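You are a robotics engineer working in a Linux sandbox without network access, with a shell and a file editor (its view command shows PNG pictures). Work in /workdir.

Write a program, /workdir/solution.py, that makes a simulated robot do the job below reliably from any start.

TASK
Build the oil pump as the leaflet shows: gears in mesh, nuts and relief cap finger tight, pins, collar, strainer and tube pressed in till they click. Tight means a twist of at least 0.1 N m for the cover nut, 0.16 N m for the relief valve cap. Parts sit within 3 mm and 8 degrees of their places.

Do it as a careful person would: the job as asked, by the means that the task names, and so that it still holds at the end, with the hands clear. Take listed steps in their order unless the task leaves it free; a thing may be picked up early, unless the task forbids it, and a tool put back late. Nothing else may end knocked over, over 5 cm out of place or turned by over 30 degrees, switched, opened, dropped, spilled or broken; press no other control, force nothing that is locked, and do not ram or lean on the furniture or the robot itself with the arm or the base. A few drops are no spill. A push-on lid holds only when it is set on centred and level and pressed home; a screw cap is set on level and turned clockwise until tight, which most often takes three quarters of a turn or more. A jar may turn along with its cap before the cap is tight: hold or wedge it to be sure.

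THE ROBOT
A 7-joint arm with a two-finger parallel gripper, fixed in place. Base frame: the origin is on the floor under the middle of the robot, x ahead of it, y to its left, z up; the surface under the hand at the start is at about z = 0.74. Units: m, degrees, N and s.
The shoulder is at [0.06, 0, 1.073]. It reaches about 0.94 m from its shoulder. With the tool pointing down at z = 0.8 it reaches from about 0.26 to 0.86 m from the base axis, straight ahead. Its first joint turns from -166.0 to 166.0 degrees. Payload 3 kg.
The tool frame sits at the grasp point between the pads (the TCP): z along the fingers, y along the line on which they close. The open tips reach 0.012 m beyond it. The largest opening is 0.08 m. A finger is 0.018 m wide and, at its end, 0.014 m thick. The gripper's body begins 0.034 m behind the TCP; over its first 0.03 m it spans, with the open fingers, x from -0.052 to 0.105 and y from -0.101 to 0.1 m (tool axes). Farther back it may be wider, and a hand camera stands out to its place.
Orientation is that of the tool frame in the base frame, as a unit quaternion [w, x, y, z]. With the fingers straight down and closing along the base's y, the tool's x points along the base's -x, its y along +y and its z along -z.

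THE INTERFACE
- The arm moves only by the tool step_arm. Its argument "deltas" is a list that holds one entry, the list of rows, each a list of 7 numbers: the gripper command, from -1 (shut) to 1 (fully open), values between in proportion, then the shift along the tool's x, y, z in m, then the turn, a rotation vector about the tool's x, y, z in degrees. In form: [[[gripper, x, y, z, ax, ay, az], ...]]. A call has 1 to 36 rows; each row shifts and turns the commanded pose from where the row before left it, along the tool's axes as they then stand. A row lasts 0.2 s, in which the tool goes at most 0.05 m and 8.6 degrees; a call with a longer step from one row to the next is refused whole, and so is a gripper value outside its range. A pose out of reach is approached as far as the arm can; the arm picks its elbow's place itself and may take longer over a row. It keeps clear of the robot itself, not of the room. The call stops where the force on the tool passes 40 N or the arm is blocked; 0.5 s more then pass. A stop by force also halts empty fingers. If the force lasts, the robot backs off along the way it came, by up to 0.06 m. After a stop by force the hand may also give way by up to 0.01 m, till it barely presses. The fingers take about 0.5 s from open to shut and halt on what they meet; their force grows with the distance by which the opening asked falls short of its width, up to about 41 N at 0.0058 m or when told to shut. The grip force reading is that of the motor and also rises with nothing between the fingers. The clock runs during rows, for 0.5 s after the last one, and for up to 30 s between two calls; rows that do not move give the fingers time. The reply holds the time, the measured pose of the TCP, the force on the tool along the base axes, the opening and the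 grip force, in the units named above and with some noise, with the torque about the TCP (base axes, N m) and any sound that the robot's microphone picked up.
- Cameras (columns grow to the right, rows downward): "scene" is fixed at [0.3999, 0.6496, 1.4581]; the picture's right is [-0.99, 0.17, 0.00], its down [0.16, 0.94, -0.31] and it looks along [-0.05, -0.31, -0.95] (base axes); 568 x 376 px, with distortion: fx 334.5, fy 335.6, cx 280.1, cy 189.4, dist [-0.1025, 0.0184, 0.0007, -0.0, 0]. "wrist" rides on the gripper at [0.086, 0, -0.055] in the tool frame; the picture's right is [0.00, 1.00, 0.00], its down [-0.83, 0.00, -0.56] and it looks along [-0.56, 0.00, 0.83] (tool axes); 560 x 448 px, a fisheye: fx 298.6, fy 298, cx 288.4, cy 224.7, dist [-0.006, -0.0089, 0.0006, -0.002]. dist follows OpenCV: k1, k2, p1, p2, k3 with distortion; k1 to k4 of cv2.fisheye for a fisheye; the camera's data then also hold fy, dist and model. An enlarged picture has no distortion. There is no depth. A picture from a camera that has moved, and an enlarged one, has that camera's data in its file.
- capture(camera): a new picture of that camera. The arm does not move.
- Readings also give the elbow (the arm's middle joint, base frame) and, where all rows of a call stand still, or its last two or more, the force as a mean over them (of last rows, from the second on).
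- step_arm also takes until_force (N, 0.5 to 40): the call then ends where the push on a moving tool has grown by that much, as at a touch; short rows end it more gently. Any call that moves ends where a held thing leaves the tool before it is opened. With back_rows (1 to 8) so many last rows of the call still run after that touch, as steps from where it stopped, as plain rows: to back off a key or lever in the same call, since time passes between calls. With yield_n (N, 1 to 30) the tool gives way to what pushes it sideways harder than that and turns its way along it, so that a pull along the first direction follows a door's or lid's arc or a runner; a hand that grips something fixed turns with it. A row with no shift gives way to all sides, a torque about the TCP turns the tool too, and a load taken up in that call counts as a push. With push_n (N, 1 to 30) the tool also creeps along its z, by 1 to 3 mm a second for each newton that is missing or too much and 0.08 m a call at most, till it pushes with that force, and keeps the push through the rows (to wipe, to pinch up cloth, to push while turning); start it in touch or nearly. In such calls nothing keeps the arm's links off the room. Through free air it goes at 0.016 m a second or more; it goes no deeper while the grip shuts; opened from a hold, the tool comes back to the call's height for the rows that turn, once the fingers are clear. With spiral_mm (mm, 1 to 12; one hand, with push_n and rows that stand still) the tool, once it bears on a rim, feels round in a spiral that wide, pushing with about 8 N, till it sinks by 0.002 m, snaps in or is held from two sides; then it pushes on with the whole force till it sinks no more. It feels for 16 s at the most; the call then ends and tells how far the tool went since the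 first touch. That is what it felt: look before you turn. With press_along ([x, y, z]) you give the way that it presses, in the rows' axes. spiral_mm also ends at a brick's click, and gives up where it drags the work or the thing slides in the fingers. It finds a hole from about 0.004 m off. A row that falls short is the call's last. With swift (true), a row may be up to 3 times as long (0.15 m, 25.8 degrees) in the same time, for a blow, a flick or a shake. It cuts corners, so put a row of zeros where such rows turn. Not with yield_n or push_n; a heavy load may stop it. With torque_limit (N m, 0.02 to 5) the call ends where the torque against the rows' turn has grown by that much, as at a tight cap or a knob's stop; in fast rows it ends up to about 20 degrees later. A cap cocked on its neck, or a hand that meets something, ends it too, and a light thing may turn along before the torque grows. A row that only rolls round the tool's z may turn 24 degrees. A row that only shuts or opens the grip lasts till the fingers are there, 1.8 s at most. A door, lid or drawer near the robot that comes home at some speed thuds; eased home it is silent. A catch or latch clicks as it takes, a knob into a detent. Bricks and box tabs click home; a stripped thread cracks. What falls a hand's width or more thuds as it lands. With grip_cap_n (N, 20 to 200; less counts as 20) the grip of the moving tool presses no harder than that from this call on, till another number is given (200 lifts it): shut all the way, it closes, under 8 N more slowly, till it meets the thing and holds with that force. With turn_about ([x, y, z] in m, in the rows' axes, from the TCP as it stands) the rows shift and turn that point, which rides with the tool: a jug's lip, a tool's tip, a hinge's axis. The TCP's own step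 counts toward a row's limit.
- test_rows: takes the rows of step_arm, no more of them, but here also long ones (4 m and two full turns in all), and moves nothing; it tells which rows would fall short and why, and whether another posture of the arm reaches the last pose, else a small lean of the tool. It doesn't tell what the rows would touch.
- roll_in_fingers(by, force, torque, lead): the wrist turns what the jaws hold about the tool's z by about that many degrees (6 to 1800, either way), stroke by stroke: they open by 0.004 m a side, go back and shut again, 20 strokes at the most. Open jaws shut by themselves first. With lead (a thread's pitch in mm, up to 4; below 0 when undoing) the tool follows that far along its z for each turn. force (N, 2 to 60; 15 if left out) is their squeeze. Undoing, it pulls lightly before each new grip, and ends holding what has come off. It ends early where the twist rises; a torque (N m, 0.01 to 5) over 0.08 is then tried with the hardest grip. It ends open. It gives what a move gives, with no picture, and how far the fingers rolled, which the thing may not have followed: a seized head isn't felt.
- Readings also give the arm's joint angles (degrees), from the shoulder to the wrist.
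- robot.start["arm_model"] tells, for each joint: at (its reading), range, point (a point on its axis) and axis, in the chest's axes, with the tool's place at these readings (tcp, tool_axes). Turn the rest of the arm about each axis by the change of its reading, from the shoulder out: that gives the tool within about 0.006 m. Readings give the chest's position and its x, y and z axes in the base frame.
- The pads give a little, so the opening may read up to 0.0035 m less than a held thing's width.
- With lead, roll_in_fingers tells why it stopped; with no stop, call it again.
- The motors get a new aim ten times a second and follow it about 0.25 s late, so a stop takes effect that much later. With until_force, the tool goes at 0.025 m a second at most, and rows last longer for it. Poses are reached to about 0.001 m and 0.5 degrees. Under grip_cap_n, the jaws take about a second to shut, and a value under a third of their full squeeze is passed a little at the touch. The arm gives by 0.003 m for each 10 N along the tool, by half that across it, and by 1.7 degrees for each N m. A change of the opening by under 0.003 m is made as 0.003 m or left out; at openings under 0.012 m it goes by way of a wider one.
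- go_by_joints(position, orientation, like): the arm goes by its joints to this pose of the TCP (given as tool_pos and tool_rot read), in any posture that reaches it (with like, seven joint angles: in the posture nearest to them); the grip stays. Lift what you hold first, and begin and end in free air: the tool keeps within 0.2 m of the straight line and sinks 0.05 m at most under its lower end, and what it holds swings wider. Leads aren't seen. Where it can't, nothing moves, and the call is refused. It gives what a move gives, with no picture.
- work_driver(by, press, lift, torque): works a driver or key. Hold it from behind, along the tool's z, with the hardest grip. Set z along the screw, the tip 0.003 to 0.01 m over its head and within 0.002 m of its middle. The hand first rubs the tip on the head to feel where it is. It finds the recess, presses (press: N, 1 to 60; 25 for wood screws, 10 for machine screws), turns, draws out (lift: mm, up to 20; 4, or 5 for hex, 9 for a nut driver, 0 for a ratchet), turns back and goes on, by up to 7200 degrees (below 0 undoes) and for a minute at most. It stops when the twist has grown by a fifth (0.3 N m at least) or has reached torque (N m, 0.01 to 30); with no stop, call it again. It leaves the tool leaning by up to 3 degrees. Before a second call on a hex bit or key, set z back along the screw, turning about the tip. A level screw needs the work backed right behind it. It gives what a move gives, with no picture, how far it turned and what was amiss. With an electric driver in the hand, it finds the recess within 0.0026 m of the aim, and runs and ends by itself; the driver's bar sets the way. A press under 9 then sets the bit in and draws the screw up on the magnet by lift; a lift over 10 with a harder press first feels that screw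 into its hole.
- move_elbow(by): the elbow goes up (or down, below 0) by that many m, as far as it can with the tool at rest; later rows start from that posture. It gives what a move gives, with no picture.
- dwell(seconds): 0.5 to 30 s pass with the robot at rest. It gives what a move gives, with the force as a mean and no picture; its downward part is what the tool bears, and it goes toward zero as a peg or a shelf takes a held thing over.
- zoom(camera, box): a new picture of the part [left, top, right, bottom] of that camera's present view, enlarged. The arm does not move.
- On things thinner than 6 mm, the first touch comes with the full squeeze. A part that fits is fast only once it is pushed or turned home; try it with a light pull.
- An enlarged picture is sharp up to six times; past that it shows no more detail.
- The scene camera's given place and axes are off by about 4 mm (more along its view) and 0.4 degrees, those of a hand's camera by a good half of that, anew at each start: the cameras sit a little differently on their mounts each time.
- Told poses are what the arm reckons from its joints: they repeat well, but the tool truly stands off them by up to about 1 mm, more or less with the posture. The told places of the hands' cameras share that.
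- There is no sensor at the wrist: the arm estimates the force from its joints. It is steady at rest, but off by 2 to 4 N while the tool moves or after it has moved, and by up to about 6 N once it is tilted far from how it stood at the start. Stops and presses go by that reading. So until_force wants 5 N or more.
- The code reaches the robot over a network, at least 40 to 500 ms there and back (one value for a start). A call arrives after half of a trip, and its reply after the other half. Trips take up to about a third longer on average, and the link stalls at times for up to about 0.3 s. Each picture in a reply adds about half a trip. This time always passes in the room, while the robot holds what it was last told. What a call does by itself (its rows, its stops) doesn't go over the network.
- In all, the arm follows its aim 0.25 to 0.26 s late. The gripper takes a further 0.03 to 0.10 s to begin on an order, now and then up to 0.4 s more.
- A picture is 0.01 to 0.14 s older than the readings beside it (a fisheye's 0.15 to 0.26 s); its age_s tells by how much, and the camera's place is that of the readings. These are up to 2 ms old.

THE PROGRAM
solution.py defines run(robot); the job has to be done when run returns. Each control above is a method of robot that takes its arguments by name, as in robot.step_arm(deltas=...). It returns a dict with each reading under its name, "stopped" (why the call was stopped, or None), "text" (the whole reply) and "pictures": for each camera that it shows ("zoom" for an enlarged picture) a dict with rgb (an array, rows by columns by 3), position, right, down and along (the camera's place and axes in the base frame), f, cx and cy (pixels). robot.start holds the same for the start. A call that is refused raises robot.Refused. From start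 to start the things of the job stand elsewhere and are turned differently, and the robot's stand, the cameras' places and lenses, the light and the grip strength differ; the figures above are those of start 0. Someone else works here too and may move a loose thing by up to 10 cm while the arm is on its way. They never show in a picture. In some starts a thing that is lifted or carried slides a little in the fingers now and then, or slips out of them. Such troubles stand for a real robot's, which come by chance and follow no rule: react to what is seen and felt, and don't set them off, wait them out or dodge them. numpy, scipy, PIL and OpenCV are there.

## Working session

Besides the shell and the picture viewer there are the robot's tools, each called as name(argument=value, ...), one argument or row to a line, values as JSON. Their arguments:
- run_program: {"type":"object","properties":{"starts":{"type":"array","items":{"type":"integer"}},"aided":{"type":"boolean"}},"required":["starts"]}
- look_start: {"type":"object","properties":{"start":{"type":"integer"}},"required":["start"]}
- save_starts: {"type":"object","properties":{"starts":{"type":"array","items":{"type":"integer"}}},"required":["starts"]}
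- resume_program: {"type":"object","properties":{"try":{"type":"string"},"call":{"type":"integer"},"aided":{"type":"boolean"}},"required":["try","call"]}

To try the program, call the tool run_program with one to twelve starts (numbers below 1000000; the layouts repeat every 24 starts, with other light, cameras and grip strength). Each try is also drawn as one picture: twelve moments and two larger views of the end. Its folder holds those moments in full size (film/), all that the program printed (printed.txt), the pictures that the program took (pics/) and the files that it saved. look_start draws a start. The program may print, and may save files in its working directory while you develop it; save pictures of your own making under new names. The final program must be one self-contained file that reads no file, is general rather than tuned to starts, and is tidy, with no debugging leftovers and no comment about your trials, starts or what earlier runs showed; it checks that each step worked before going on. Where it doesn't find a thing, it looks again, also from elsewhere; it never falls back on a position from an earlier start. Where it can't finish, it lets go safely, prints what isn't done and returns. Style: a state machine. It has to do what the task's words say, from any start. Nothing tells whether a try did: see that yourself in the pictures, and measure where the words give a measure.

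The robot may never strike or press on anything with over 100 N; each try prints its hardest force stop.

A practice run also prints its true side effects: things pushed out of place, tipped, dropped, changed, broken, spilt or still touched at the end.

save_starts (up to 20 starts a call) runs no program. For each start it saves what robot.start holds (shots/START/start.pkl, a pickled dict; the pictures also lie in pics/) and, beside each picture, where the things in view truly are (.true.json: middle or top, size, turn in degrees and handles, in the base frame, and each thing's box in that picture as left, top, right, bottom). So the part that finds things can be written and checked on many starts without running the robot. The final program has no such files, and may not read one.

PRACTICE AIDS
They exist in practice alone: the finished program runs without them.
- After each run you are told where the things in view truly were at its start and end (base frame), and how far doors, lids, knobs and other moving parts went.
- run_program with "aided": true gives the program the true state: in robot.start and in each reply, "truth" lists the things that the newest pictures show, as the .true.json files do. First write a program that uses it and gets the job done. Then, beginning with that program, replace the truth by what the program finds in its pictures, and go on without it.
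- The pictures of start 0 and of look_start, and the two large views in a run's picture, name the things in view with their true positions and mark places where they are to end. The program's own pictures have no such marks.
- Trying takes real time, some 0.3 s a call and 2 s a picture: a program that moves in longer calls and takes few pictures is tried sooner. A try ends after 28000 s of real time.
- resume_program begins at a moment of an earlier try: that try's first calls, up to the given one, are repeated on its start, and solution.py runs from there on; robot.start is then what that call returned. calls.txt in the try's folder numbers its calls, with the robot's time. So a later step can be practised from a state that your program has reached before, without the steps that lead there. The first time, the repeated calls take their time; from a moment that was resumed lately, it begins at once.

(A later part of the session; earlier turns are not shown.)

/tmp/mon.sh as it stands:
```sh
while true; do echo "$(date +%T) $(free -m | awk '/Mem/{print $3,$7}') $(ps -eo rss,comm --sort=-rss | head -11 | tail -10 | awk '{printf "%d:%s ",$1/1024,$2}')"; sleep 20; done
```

run_program(
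  starts=[74,75,78,82,98,101,103,107],
  aided=true,
)

```text
start 74: the program ran to its end; ended at 1677 s after 820 calls; force stops 0; side effects: none; picture: runs/029_start74/film.png
truly, at the start (base frame, m): oil pump body middle [0.525, 0.478, 0.774], turned -65.0 degrees; idler gear middle [0.356, 0.564, 0.76], turned 19.0 degrees; drive gear middle [0.451, 0.698, 0.759], turned 103.0 degrees; pump cover middle [0.616, 0.132, 0.753], turned -81.0 degrees; relief plunger middle [0.414, 0.749, 0.751], turned -165.0 degrees; relief spring middle [0.452, 0.245, 0.755], turned 82.0 degrees; drive sprocket middle [0.852, 0.343, 0.748], turned -152.0 degrees; idler spindle middle [0.257, 0.419, 0.747], turned 73.0 degrees; dowel pin middle [0.18, 0.493, 0.746], turned -14.0 degrees; dowel pin middle [0.156, 0.567, 0.746], turned 145.0 degrees; cover nut middle [0.785, 0.263, 0.754], turned 115.0 degrees; cover nut middle [0.377, 0.421, 0.746], turned 82.0 degrees; cover nut middle [0.51, 0.249, 0.746], turned -128.0 degrees; cover nut middle [0.75, 0.09, 0.746], turned 138.0 degrees; relief valve cap middle [0.095, 0.638, 0.752], turned 171.0 degrees; retaining collar middle [0.607, 0.354, 0.751], turned 9.0 degrees
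truly, at the end (base frame, m): oil pump body middle [0.525, 0.478, 0.774], turned -65.0 degrees; drive gear middle [0.516, 0.495, 0.793], turned 14.0 degrees; pump cover middle [0.525, 0.477, 0.797], turned -65.0 degrees; drive sprocket middle [0.516, 0.495, 0.819], turned -166.0 degrees; dowel pin middle [0.548, 0.428, 0.785], turned 115.0 degrees; dowel pin middle [0.501, 0.527, 0.785], turned -170.0 degrees; cover nut middle [0.529, 0.537, 0.8], turned 129.0 degrees; cover nut middle [0.573, 0.443, 0.8], turned 82.0 degrees; cover nut middle [0.475, 0.512, 0.8], turned -141.0 degrees; cover nut middle [0.519, 0.418, 0.8], turned 142.0 degrees; relief valve cap middle [0.575, 0.529, 0.8], turned 4.0 degrees; retaining collar middle [0.516, 0.495, 0.834], turned -23.0 degrees; pickup strainer middle [0.464, 0.449, 0.81], turned 139.0 degrees; outlet tube middle [0.596, 0.484, 0.798], turned -92.0 degrees; pump kit board middle [0.301, 0.612, 0.75], turned -45.0 degrees; leaflet middle [0.741, 0.642, 0.873], turned -47.0 degrees
The pump is built.

start 75: the program ran to its end; ended at 1588 s after 749 calls; force stops 0; side effects: none; picture: runs/029_start75/film.png
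truly, at the start (base frame, m): oil pump body middle [0.389, 0.438, 0.774], turned 44.0 degrees; idler gear middle [0.049, 0.716, 0.752], turned 111.0 degrees; drive gear middle [0.418, 0.69, 0.785], turned 101.0 degrees; pump cover middle [0.455, 0.228, 0.753], turned 3.0 degrees; relief plunger middle [0.16, 0.466, 0.751], turned 52.0 degrees; relief spring middle [0.328, 0.716, 0.755], turned -170.0 degrees; drive sprocket middle [0.801, 0.422, 0.748], turned 118.0 degrees; idler spindle middle [0.309, 0.537, 0.747], turned -63.0 degrees; dowel pin middle [0.269, 0.488, 0.746], turned 164.0 degrees; dowel pin middle [0.036, 0.607, 0.746], turned -154.0 degrees; cover nut middle [0.592, 0.286, 0.754], turned 33.0 degrees; cover nut middle [0.618, 0.376, 0.754], turned 31.0 degrees; cover nut middle [0.71, 0.532, 0.746], turned 124.0 degrees; cover nut middle [0.679, 0.322, 0.754], turned 148.0 degrees; relief valve cap middle [0.094, 0.531, 0.752], turned 95.0 degrees; retaining collar middle [0.548, 0.106, 0.746], turned -172.0 degrees
truly, at the end (base frame, m): oil pump body middle [0.389, 0.438, 0.774], turned 44.0 degrees; pump cover middle [0.389, 0.437, 0.797], turned 44.0 degrees; drive sprocket middle [0.375, 0.423, 0.819], turned 110.0 degrees; dowel pin middle [0.35, 0.399, 0.785], turned 90.0 degrees; dowel pin middle [0.429, 0.475, 0.785], turned 66.0 degrees; cover nut middle [0.373, 0.379, 0.8], turned -17.0 degrees; cover nut middle [0.406, 0.494, 0.8], turned 42.0 degrees; cover nut middle [0.448, 0.451, 0.8], turned -167.0 degrees; cover nut middle [0.331, 0.423, 0.8], turned 117.0 degrees; relief valve cap middle [0.324, 0.469, 0.8], turned 7.0 degrees; retaining collar middle [0.375, 0.423, 0.834], turned -91.0 degrees; pickup strainer middle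 [0.435, 0.389, 0.81], turned -136.0 degrees; outlet tube middle [0.361, 0.503, 0.798], turned -44.0 degrees; pump kit board middle [0.615, 0.318, 0.752], turned -45.0 degrees; pump kit board middle [0.194, 0.647, 0.75], turned -45.0 degrees; leaflet middle [0.569, 0.787, 0.873], turned -39.0 degrees
The pump is built.

start 78: the program ran to its end; ended at 633 s after 390 calls; force stops 0; side effects: none; picture: runs/029_start78/film.png
truly, at the start (base frame, m): oil pump body middle [0.364, 0.437, 0.774], turned -46.0 degrees; idler gear middle [0.272, 0.818, 0.752], turned 86.0 degrees; drive gear middle [0.086, 0.611, 0.793], turned -63.0 degrees; pump cover middle [0.456, 0.154, 0.753], turned 133.0 degrees; relief plunger middle [0.224, 0.363, 0.751], turned 45.0 degrees; relief spring middle [0.53, 0.521, 0.755], turned 110.0 degrees; drive sprocket middle [0.342, 0.268, 0.748], turned 41.0 degrees; idler spindle middle [0.182, 0.835, 0.747], turned 15.0 degrees; dowel pin middle [0.152, 0.49, 0.754], turned 137.0 degrees; dowel pin middle [0.256, 0.277, 0.746], turned -116.0 degrees; cover nut middle [0.281, 0.518, 0.746], turned 112.0 degrees; cover nut middle [0.508, 0.221, 0.746], turned 178.0 degrees; cover nut middle [0.595, 0.232, 0.754], turned -14.0 degrees; cover nut middle [0.728, 0.213, 0.746], turned -91.0 degrees; relief valve cap middle [0.068, 0.477, 0.752], turned 166.0 degrees; retaining collar middle [0.551, 0.424, 0.754], turned -131.0 degrees
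truly, at the end (base frame, m): oil pump body middle [0.364, 0.437, 0.774], turned -46.0 degrees; idler gear middle [0.272, 0.818, 0.752], turned 86.0 degrees; drive gear middle [0.086, 0.611, 0.793], turned -63.0 degrees; pump cover middle [0.456, 0.154, 0.753], turned 133.0 degrees; relief plunger middle [0.224, 0.363, 0.751], turned 45.0 degrees; relief spring middle [0.53, 0.521, 0.755], turned 110.0 degrees; drive sprocket middle [0.342, 0.268, 0.748], turned 41.0 degrees; idler spindle middle [0.182, 0.835, 0.747], turned 15.0 degrees; dowel pin middle [0.074, 0.55, 0.754], turned -113.0 degrees; dowel pin middle [0.402, 0.397, 0.786], turned 175.0 degrees; cover nut middle [0.281, 0.518, 0.746], turned 112.0 degrees; cover nut middle [0.508, 0.221, 0.746], turned 178.0 degrees; cover nut middle [0.595, 0.232, 0.754], turned -14.0 degrees; cover nut middle [0.728, 0.213, 0.746], turned -91.0 degrees; relief valve cap middle [0.068, 0.477, 0.752], turned 166.0 degrees; retaining collar middle [0.551, 0.424, 0.754], turned -131.0 degrees
SET_DOWN: the arm was stopped on its way
Not done: pin, spindle, idler gear, drive gear, cover, nut, nut, nut, nut, plunger, spring, cap, sprocket, collar, tube, strainer

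start 82: the program ran to its end; ended at 2138 s after 1019 calls; force stops 1, the hardest at 40 N; side effects: none; picture: runs/029_start82/film.png
truly, at the start (base frame, m): oil pump body middle [0.401, 0.415, 0.774], turned -146.0 degrees; idler gear middle [0.444, 0.662, 0.752], turned -86.0 degrees; drive gear middle [0.397, 0.744, 0.785], turned -110.0 degrees; pump cover middle [0.513, 0.195, 0.753], turned -48.0 degrees; relief plunger middle [0.129, 0.709, 0.751], turned -54.0 degrees; relief spring middle [0.28, 0.324, 0.755], turned -50.0 degrees; drive sprocket middle [0.732, 0.272, 0.756], turned -133.0 degrees; idler spindle middle [0.215, 0.394, 0.747], turned -160.0 degrees; dowel pin middle [0.497, 0.535, 0.746], turned 171.0 degrees; dowel pin middle [0.33, 0.28, 0.746], turned 160.0 degrees; cover nut middle [0.585, 0.086, 0.746], turned -105.0 degrees; cover nut middle [0.759, 0.167, 0.746], turned 149.0 degrees; cover nut middle [0.707, 0.047, 0.746], turned 32.0 degrees; cover nut middle [0.727, 0.139, 0.746], turned -43.0 degrees; relief valve cap middle [0.181, 0.802, 0.752], turned 79.0 degrees; retaining collar middle [0.7, 0.348, 0.751], turned 74.0 degrees
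truly, at the end (base frame, m): oil pump body middle [0.401, 0.415, 0.774], turned -146.0 degrees; drive gear middle [0.417, 0.428, 0.793], turned -140.0 degrees; pump cover middle [0.4, 0.416, 0.797], turned -146.0 degrees; drive sprocket middle [0.417, 0.427, 0.819], turned -144.0 degrees; dowel pin middle [0.355, 0.385, 0.785], turned 91.0 degrees; dowel pin middle [0.446, 0.447, 0.785], turned 106.0 degrees; cover nut middle [0.374, 0.362, 0.8], turned -118.0 degrees; cover nut middle [0.46, 0.42, 0.8], turned -178.0 degrees; cover nut middle [0.341, 0.412, 0.8], turned 47.0 degrees; cover nut middle [0.427, 0.47, 0.8], turned 36.0 degrees; relief valve cap middle [0.459, 0.374, 0.8], turned -63.0 degrees; retaining collar middle [0.417, 0.428, 0.834], turned 55.0 degrees; pickup strainer middle [0.364, 0.471, 0.81], turned 10.0 degrees; outlet tube middle [0.418, 0.346, 0.798], turned 51.0 degrees; pump kit board middle [0.23, 0.612, 0.75], turned -45.0 degrees; leaflet middle [0.685, 0.646, 0.873], turned -43.0 degrees
The pump is built.

start 98: the program ran to its end; ended at 1825 s after 860 calls; force stops 0; side effects: none; picture: runs/029_start98/film.png
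truly, at the start (base frame, m): oil pump body middle [0.525, 0.478, 0.774], turned -65.0 degrees; idler gear middle [0.356, 0.564, 0.76], turned 19.0 degrees; drive gear middle [0.45, 0.698, 0.759], turned 103.0 degrees; pump cover middle [0.616, 0.132, 0.753], turned -81.0 degrees; relief plunger middle [0.413, 0.749, 0.751], turned -164.0 degrees; relief spring middle [0.452, 0.245, 0.755], turned 83.0 degrees; drive sprocket middle [0.852, 0.344, 0.748], turned -152.0 degrees; idler spindle middle [0.257, 0.419, 0.747], turned 73.0 degrees; dowel pin middle [0.18, 0.493, 0.746], turned -14.0 degrees; dowel pin middle [0.156, 0.567, 0.746], turned 145.0 degrees; cover nut middle [0.785, 0.263, 0.754], turned 115.0 degrees; cover nut middle [0.377, 0.421, 0.746], turned 82.0 degrees; cover nut middle [0.51, 0.25, 0.746], turned -128.0 degrees; cover nut middle [0.75, 0.091, 0.746], turned 138.0 degrees; relief valve cap middle [0.094, 0.638, 0.752], turned 171.0 degrees; retaining collar middle [0.607, 0.354, 0.751], turned 9.0 degrees
truly, at the end (base frame, m): oil pump body middle [0.525, 0.478, 0.774], turned -65.0 degrees; drive gear middle [0.516, 0.496, 0.793], turned -58.0 degrees; pump cover middle [0.524, 0.478, 0.797], turned -65.0 degrees; drive sprocket middle [0.516, 0.496, 0.819], turned -148.0 degrees; dowel pin middle [0.547, 0.428, 0.785], turned 125.0 degrees; dowel pin middle [0.5, 0.527, 0.785], turned 124.0 degrees; cover nut middle [0.529, 0.537, 0.8], turned 144.0 degrees; cover nut middle [0.573, 0.443, 0.8], turned 24.0 degrees; cover nut middle [0.475, 0.512, 0.8], turned -126.0 degrees; cover nut middle [0.519, 0.418, 0.8], turned 130.0 degrees; relief valve cap middle [0.575, 0.529, 0.8], turned 65.0 degrees; retaining collar middle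 [0.516, 0.496, 0.834], turned -14.0 degrees; pickup strainer middle [0.464, 0.449, 0.81], turned -88.0 degrees; outlet tube middle [0.596, 0.484, 0.798], turned -117.0 degrees; pump kit board middle [0.3, 0.612, 0.75], turned -45.0 degrees; leaflet middle [0.741, 0.642, 0.873], turned -47.0 degrees
The pump is built.

start 101: the program ran to its end; ended at 1894 s after 839 calls; force stops 0; side effects: none; picture: runs/029_start101/film.png
truly, at the start (base frame, m): oil pump body middle [0.355, 0.567, 0.774], turned 110.0 degrees; idler gear middle [0.053, 0.626, 0.759], turned -170.0 degrees; drive gear middle [0.144, 0.595, 0.793], turned 120.0 degrees; pump cover middle [0.398, 0.294, 0.753], turned -118.0 degrees; relief plunger middle [0.38, 0.742, 0.751], turned 44.0 degrees; relief spring middle [0.199, 0.696, 0.763], turned 131.0 degrees; drive sprocket middle [0.667, 0.267, 0.748], turned 122.0 degrees; idler spindle middle [0.321, 0.769, 0.747], turned 119.0 degrees; dowel pin middle [0.13, 0.771, 0.754], turned -28.0 degrees; dowel pin middle [0.105, 0.839, 0.754], turned -57.0 degrees; cover nut middle [0.26, 0.438, 0.746], turned -33.0 degrees; cover nut middle [0.693, 0.356, 0.75], turned -127.0 degrees; cover nut middle [0.208, 0.412, 0.746], turned -60.0 degrees; cover nut middle [0.598, 0.212, 0.746], turned -138.0 degrees; relief valve cap middle [0.186, 0.516, 0.752], turned 51.0 degrees; retaining collar middle [0.539, 0.542, 0.746], turned -150.0 degrees
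truly, at the end (base frame, m): oil pump body middle [0.355, 0.567, 0.774], turned 110.0 degrees; drive gear middle [0.363, 0.548, 0.793], turned 108.0 degrees; pump cover middle [0.356, 0.567, 0.797], turned 110.0 degrees; drive sprocket middle [0.363, 0.548, 0.819], turned -162.0 degrees; dowel pin middle [0.337, 0.618, 0.785], turned 151.0 degrees; dowel pin middle [0.376, 0.515, 0.785], turned -70.0 degrees; cover nut middle [0.31, 0.605, 0.8], turned -116.0 degrees; cover nut middle [0.366, 0.626, 0.8], turned -71.0 degrees; cover nut middle [0.403, 0.529, 0.8], turned -116.0 degrees; cover nut middle [0.346, 0.508, 0.8], turned -161.0 degrees; relief valve cap middle [0.301, 0.52, 0.8], turned 15.0 degrees; retaining collar middle [0.363, 0.548, 0.834], turned -37.0 degrees; pickup strainer middle [0.418, 0.59, 0.81], turned -53.0 degrees; outlet tube middle [0.284, 0.567, 0.798], turned -75.0 degrees; leaflet middle [0.632, 0.725, 0.873], turned -31.0 degrees; pump kit board middle [0.544, 0.389, 0.752], turned -45.0 degrees
ALIGN: the arm was stopped on its way
GRASP: the collar slipped out of the fingers
The pump is built.

start 103: the program ran to its end; ended at 1586 s after 743 calls; force stops 1, the hardest at 40 N; side effects: none; picture: runs/029_start103/film.png
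truly, at the start (base frame, m): oil pump body middle [0.4, 0.505, 0.774], turned -144.0 degrees; idler gear middle [0.003, 0.756, 0.752], turned -67.0 degrees; drive gear middle [0.293, 0.63, 0.793], turned 154.0 degrees; pump cover middle [0.425, 0.201, 0.753], turned -143.0 degrees; relief plunger middle [0.102, 0.459, 0.751], turned -125.0 degrees; relief spring middle [0.233, 0.425, 0.755], turned -122.0 degrees; drive sprocket middle [0.476, 0.105, 0.748], turned -132.0 degrees; idler spindle middle [0.166, 0.564, 0.755], turned -1.0 degrees; dowel pin middle [0.228, 0.768, 0.746], turned -122.0 degrees; dowel pin middle [0.118, 0.407, 0.746], turned -76.0 degrees; cover nut middle [0.379, 0.278, 0.746], turned 9.0 degrees; cover nut middle [0.331, 0.378, 0.746], turned 66.0 degrees; cover nut middle [0.535, 0.061, 0.746], turned -68.0 degrees; cover nut middle [0.628, 0.421, 0.746], turned -25.0 degrees; relief valve cap middle [0.235, 0.352, 0.752], turned 87.0 degrees; retaining collar middle [0.585, 0.243, 0.754], turned -42.0 degrees
truly, at the end (base frame, m): oil pump body middle [0.4, 0.505, 0.774], turned -144.0 degrees; pump cover middle [0.399, 0.505, 0.797], turned -144.0 degrees; drive sprocket middle [0.415, 0.518, 0.819], turned -39.0 degrees; dowel pin middle [0.355, 0.473, 0.785], turned 91.0 degrees; dowel pin middle [0.444, 0.538, 0.785], turned 161.0 degrees; cover nut middle [0.424, 0.56, 0.8], turned 35.0 degrees; cover nut middle [0.375, 0.451, 0.8], turned 4.0 degrees; cover nut middle [0.34, 0.499, 0.8], turned -86.0 degrees; cover nut middle [0.459, 0.511, 0.8], turned 6.0 degrees; relief valve cap middle [0.459, 0.465, 0.8], turned -46.0 degrees; retaining collar middle [0.415, 0.517, 0.834], turned -48.0 degrees; pickup strainer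 middle [0.361, 0.559, 0.81], turned 105.0 degrees; outlet tube middle [0.419, 0.436, 0.798], turned 21.0 degrees; pump kit board middle [0.159, 0.612, 0.75], turned -45.0 degrees; leaflet middle [0.623, 0.68, 0.873], turned -56.0 degrees; pump kit board middle [0.58, 0.283, 0.752], turned -45.0 degrees
The pump is built.

start 107: the program ran to its end; ended at 2088 s after 991 calls; force stops 0; side effects: none; picture: runs/029_start107/film.png
truly, at the start (base frame, m): oil pump body middle [0.443, 0.598, 0.774], turned 46.0 degrees; idler gear middle [0.108, 0.567, 0.752], turned -89.0 degrees; drive gear middle [0.341, 0.783, 0.785], turned -171.0 degrees; pump cover middle [0.488, 0.254, 0.753], turned 82.0 degrees; relief plunger middle [0.183, 0.754, 0.759], turned 135.0 degrees; relief spring middle [0.36, 0.443, 0.755], turned 160.0 degrees; drive sprocket middle [0.647, 0.127, 0.748], turned -148.0 degrees; idler spindle middle [0.271, 0.828, 0.751], turned 45.0 degrees; dowel pin middle [0.24, 0.546, 0.746], turned -53.0 degrees; dowel pin middle [0.29, 0.644, 0.754], turned 32.0 degrees; cover nut middle [0.407, 0.728, 0.746], turned 151.0 degrees; cover nut middle [0.344, 0.528, 0.746], turned -148.0 degrees; cover nut middle [0.292, 0.48, 0.746], turned 88.0 degrees; cover nut middle [0.79, 0.415, 0.746], turned -162.0 degrees; relief valve cap middle [0.269, 0.385, 0.752], turned -59.0 degrees; retaining collar middle [0.708, 0.212, 0.746], turned 52.0 degrees
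truly, at the end (base frame, m): oil pump body middle [0.442, 0.597, 0.774], turned 46.0 degrees; pump cover middle [0.443, 0.597, 0.797], turned 46.0 degrees; drive sprocket middle [0.429, 0.583, 0.819], turned -146.0 degrees; dowel pin middle [0.481, 0.636, 0.785], turned -74.0 degrees; dowel pin middle [0.405, 0.557, 0.785], turned 59.0 degrees; cover nut middle [0.385, 0.58, 0.8], turned -165.0 degrees; cover nut middle [0.458, 0.655, 0.8], turned 22.0 degrees; cover nut middle [0.428, 0.538, 0.8], turned 107.0 degrees; cover nut middle [0.501, 0.613, 0.8], turned -150.0 degrees; relief valve cap middle [0.377, 0.626, 0.8], turned -95.0 degrees; retaining collar middle [0.429, 0.583, 0.834], turned 121.0 degrees; pickup strainer middle [0.49, 0.551, 0.81], turned -124.0 degrees; outlet tube middle [0.412, 0.662, 0.798], turned -122.0 degrees; leaflet middle [0.667, 0.736, 0.873], turned -46.0 degrees; pump kit board middle [0.615, 0.389, 0.752], turned -45.0 degrees; pump kit board middle [0.194, 0.718, 0.75], turned -45.0 degrees
GRASP: the spindle slipped out of the fingers
ALIGN: the arm was stopped on its way
SET_DOWN: the arm was stopped on its way
GRASP: the spindle slipped out of the fingers
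GRASP: the cover slipped out of the fingers
INSERT: the nut does not go onto its seat
INSERT: the nut does not go onto its seat
The pump is built.
```

```bash
cd /workdir; pkill -f mon.sh; tail -3 /tmp/mon.log; python3 dev/sumlog.py 029_start78 | cut -c1-200 | head -60
```

```text
11:22:12 380 3603 23:python3.13 14:process_api 4:bash 3:ps 3:awk 3:bash 3:tail 3:head 1:bash 1:memfd:sealed-91 
11:22:32 419 3564 23:python3.13 17:process_api 4:bash 3:ps 3:awk 3:bash 3:tail 3:head 1:bash 1:memfd:sealed-91 
11:22:52 391 3593 23:python3.13 14:process_api 4:bash 3:ps 3:awk 3:bash 3:tail 3:head 1:bash 1:memfd:sealed-91 
== 029_start78
[68 t130] inspect pin support 0.91 moved [ 0.76 -0.06  0.89] turned [0.08 4.75 0.25] lean 84.9 truth [256. 277. 776.] yaw -152.0 tilt 90 {'foot_top_z': [0.77, 0.78]}
   REFUSED go_by_joints it found no way there; nothing moved {'position': [0.13919772677252962, 0.4241495571459421, 0.8258547437775022], 'like': [108.15248894217187, 19.849325885419645, -12.7884402098
[113 t201] measure pin q 0.90 [54.93 -0.04 36.19] home 34 yaw 0.3 truth [402. 397. 786.] yaw 175.0 tilt 176 {'foot_top_z': [0.774, 0.797]}
[113 t201] measure pin q 0.83 [55.06  0.19 36.47] home 34 yaw 0.3 truth [402. 397. 786.] yaw 175.0 tilt 176 {'foot_top_z': [0.774, 0.797]}
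[113 t201] measure pin q 0.90 [54.88  0.04 35.88] home 34 yaw -1.2 truth [402. 397. 786.] yaw 175.0 tilt 176 {'foot_top_z': [0.774, 0.797]}
   [134 t232.1] go_by_joints  p [ 93.3 538.9 892.1] F [ 1.  -1.5  1.2] M [0.11 0.17 0.  ] w 0.0 g 22 the held thing left the tool; the commanded pose is now the measured one {'heard': 'thud'}
[134 t232] set_down TROUBLE the arm was stopped on its way
[136 t235] step 1 recover -> SEARCH cpu 0.0
[260 t403] step 1 search -> CHOOSE cpu 38.6
[260 t403] step 1 choose -> APPROACH cpu 1.4 pin q0.20 at [392.1 493.5 798.5] lean 90.1 SHIFT joints [ 51.  29.   5. 126.  11.  15. -36.]
[263 t437] step 1 approach -> SEARCH cpu 0.3
[387 t600] step 1 search -> FINISH cpu 40.0
      missing ['pin']
END fitted 1 real 782 cpu 125
step times [212]
```

```bash
cd /workdir; wc -l dev/src/*; ls runs/029_start78; ls runs/029_start78/pics | wc -l; cat runs/029_start78/printed.txt | tail -20 | cut -c1-220
```

```text
    75 dev/src/00_head.py
   162 dev/src/10_shape.py
   109 dev/src/20_models.py
    51 dev/src/25_seats.py
   321 dev/src/30_view.py
   438 dev/src/35_find.py
   197 dev/src/40_arm.py
    88 dev/src/45_space.py
   340 dev/src/50_plan.py
   242 dev/src/55_scene.py
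   121 dev/src/57_hand.py
   152 dev/src/58_fit.py
   250 dev/src/60_job.py
  2546 total
calls.txt
ck_0065_s0.pkl
ck_0122_s1.pkl
film
film.png
log.txt
o0068_sight.jpg
o0075_hand.jpg
o0083_hand.jpg
o0092_sight.jpg
o0099_hand.jpg
o0107_hand.jpg
o0115_in.jpg
o0119_in.jpg
o0122_in.jpg
o0125_sight.jpg
o0132_hand.jpg
o0263_sight.jpg
pics
printed.txt
solution.py
v0004.jpg
v0007.jpg
v0010.jpg
v0013.jpg
v0016.jpg
v0019.jpg
v0022.jpg
v0025.jpg
v0029.jpg
v0032.jpg
v0035.jpg
v0038.jpg
v0041.jpg
v0044.jpg
v0047.jpg
v0050.jpg
v0053.jpg
v0056.jpg
v0059.jpg
v0062.jpg
v0065.jpg
v0068.jpg
v0075.jpg
v0083.jpg
v0092.jpg
v0099.jpg
v0104.jpg
v0107.jpg
v0115.jpg
v0119.jpg
v0122.jpg
v0125.jpg
v0132.jpg
v0140.jpg
v0143.jpg
v0146.jpg
v0149.jpg
v0152.jpg
v0155.jpg
v0158.jpg
v0161.jpg
v0164.jpg
v0167.jpg
v0170.jpg
v0173.jpg
v0176.jpg
v0179.jpg
v0182.jpg
v0185.jpg
v0188.jpg
v0191.jpg
v0194.jpg
v0197.jpg
v0200.jpg
v0203.jpg
v0206.jpg
v0209.jpg
v0212.jpg
v0215.jpg
v0218.jpg
v0221.jpg
v0224.jpg
v0227.jpg
v0230.jpg
v0233.jpg
v0236.jpg
v0239.jpg
v0242.jpg
v0245.jpg
v0248.jpg
v0251.jpg
v0254.jpg
v0257.jpg
v0260.jpg
v0263.jpg
v0267.jpg
v0270.jpg
v0273.jpg
v0276.jpg
v0279.jpg
v0282.jpg
v0285.jpg
v0288.jpg
v0291.jpg
v0294.jpg
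v0297.jpg
v0300.jpg
v0303.jpg
v0306.jpg
v0309.jpg
v0312.jpg
v0315.jpg
v0318.jpg
v0321.jpg
v0324.jpg
v0327.jpg
v0330.jpg
v0333.jpg
v0336.jpg
v0339.jpg
v0342.jpg
v0345.jpg
v0348.jpg
v0351.jpg
v0354.jpg
v0357.jpg
v0360.jpg
v0363.jpg
v0366.jpg
v0369.jpg
v0372.jpg
v0375.jpg
v0378.jpg
v0381.jpg
v0384.jpg
v0387.jpg
views.jsonl
236
SET_DOWN: the arm was stopped on its way
Not done: pin, spindle, idler gear, drive gear, cover, nut, nut, nut, nut, plunger, spring, cap, sprocket, collar, tube, strainer
```

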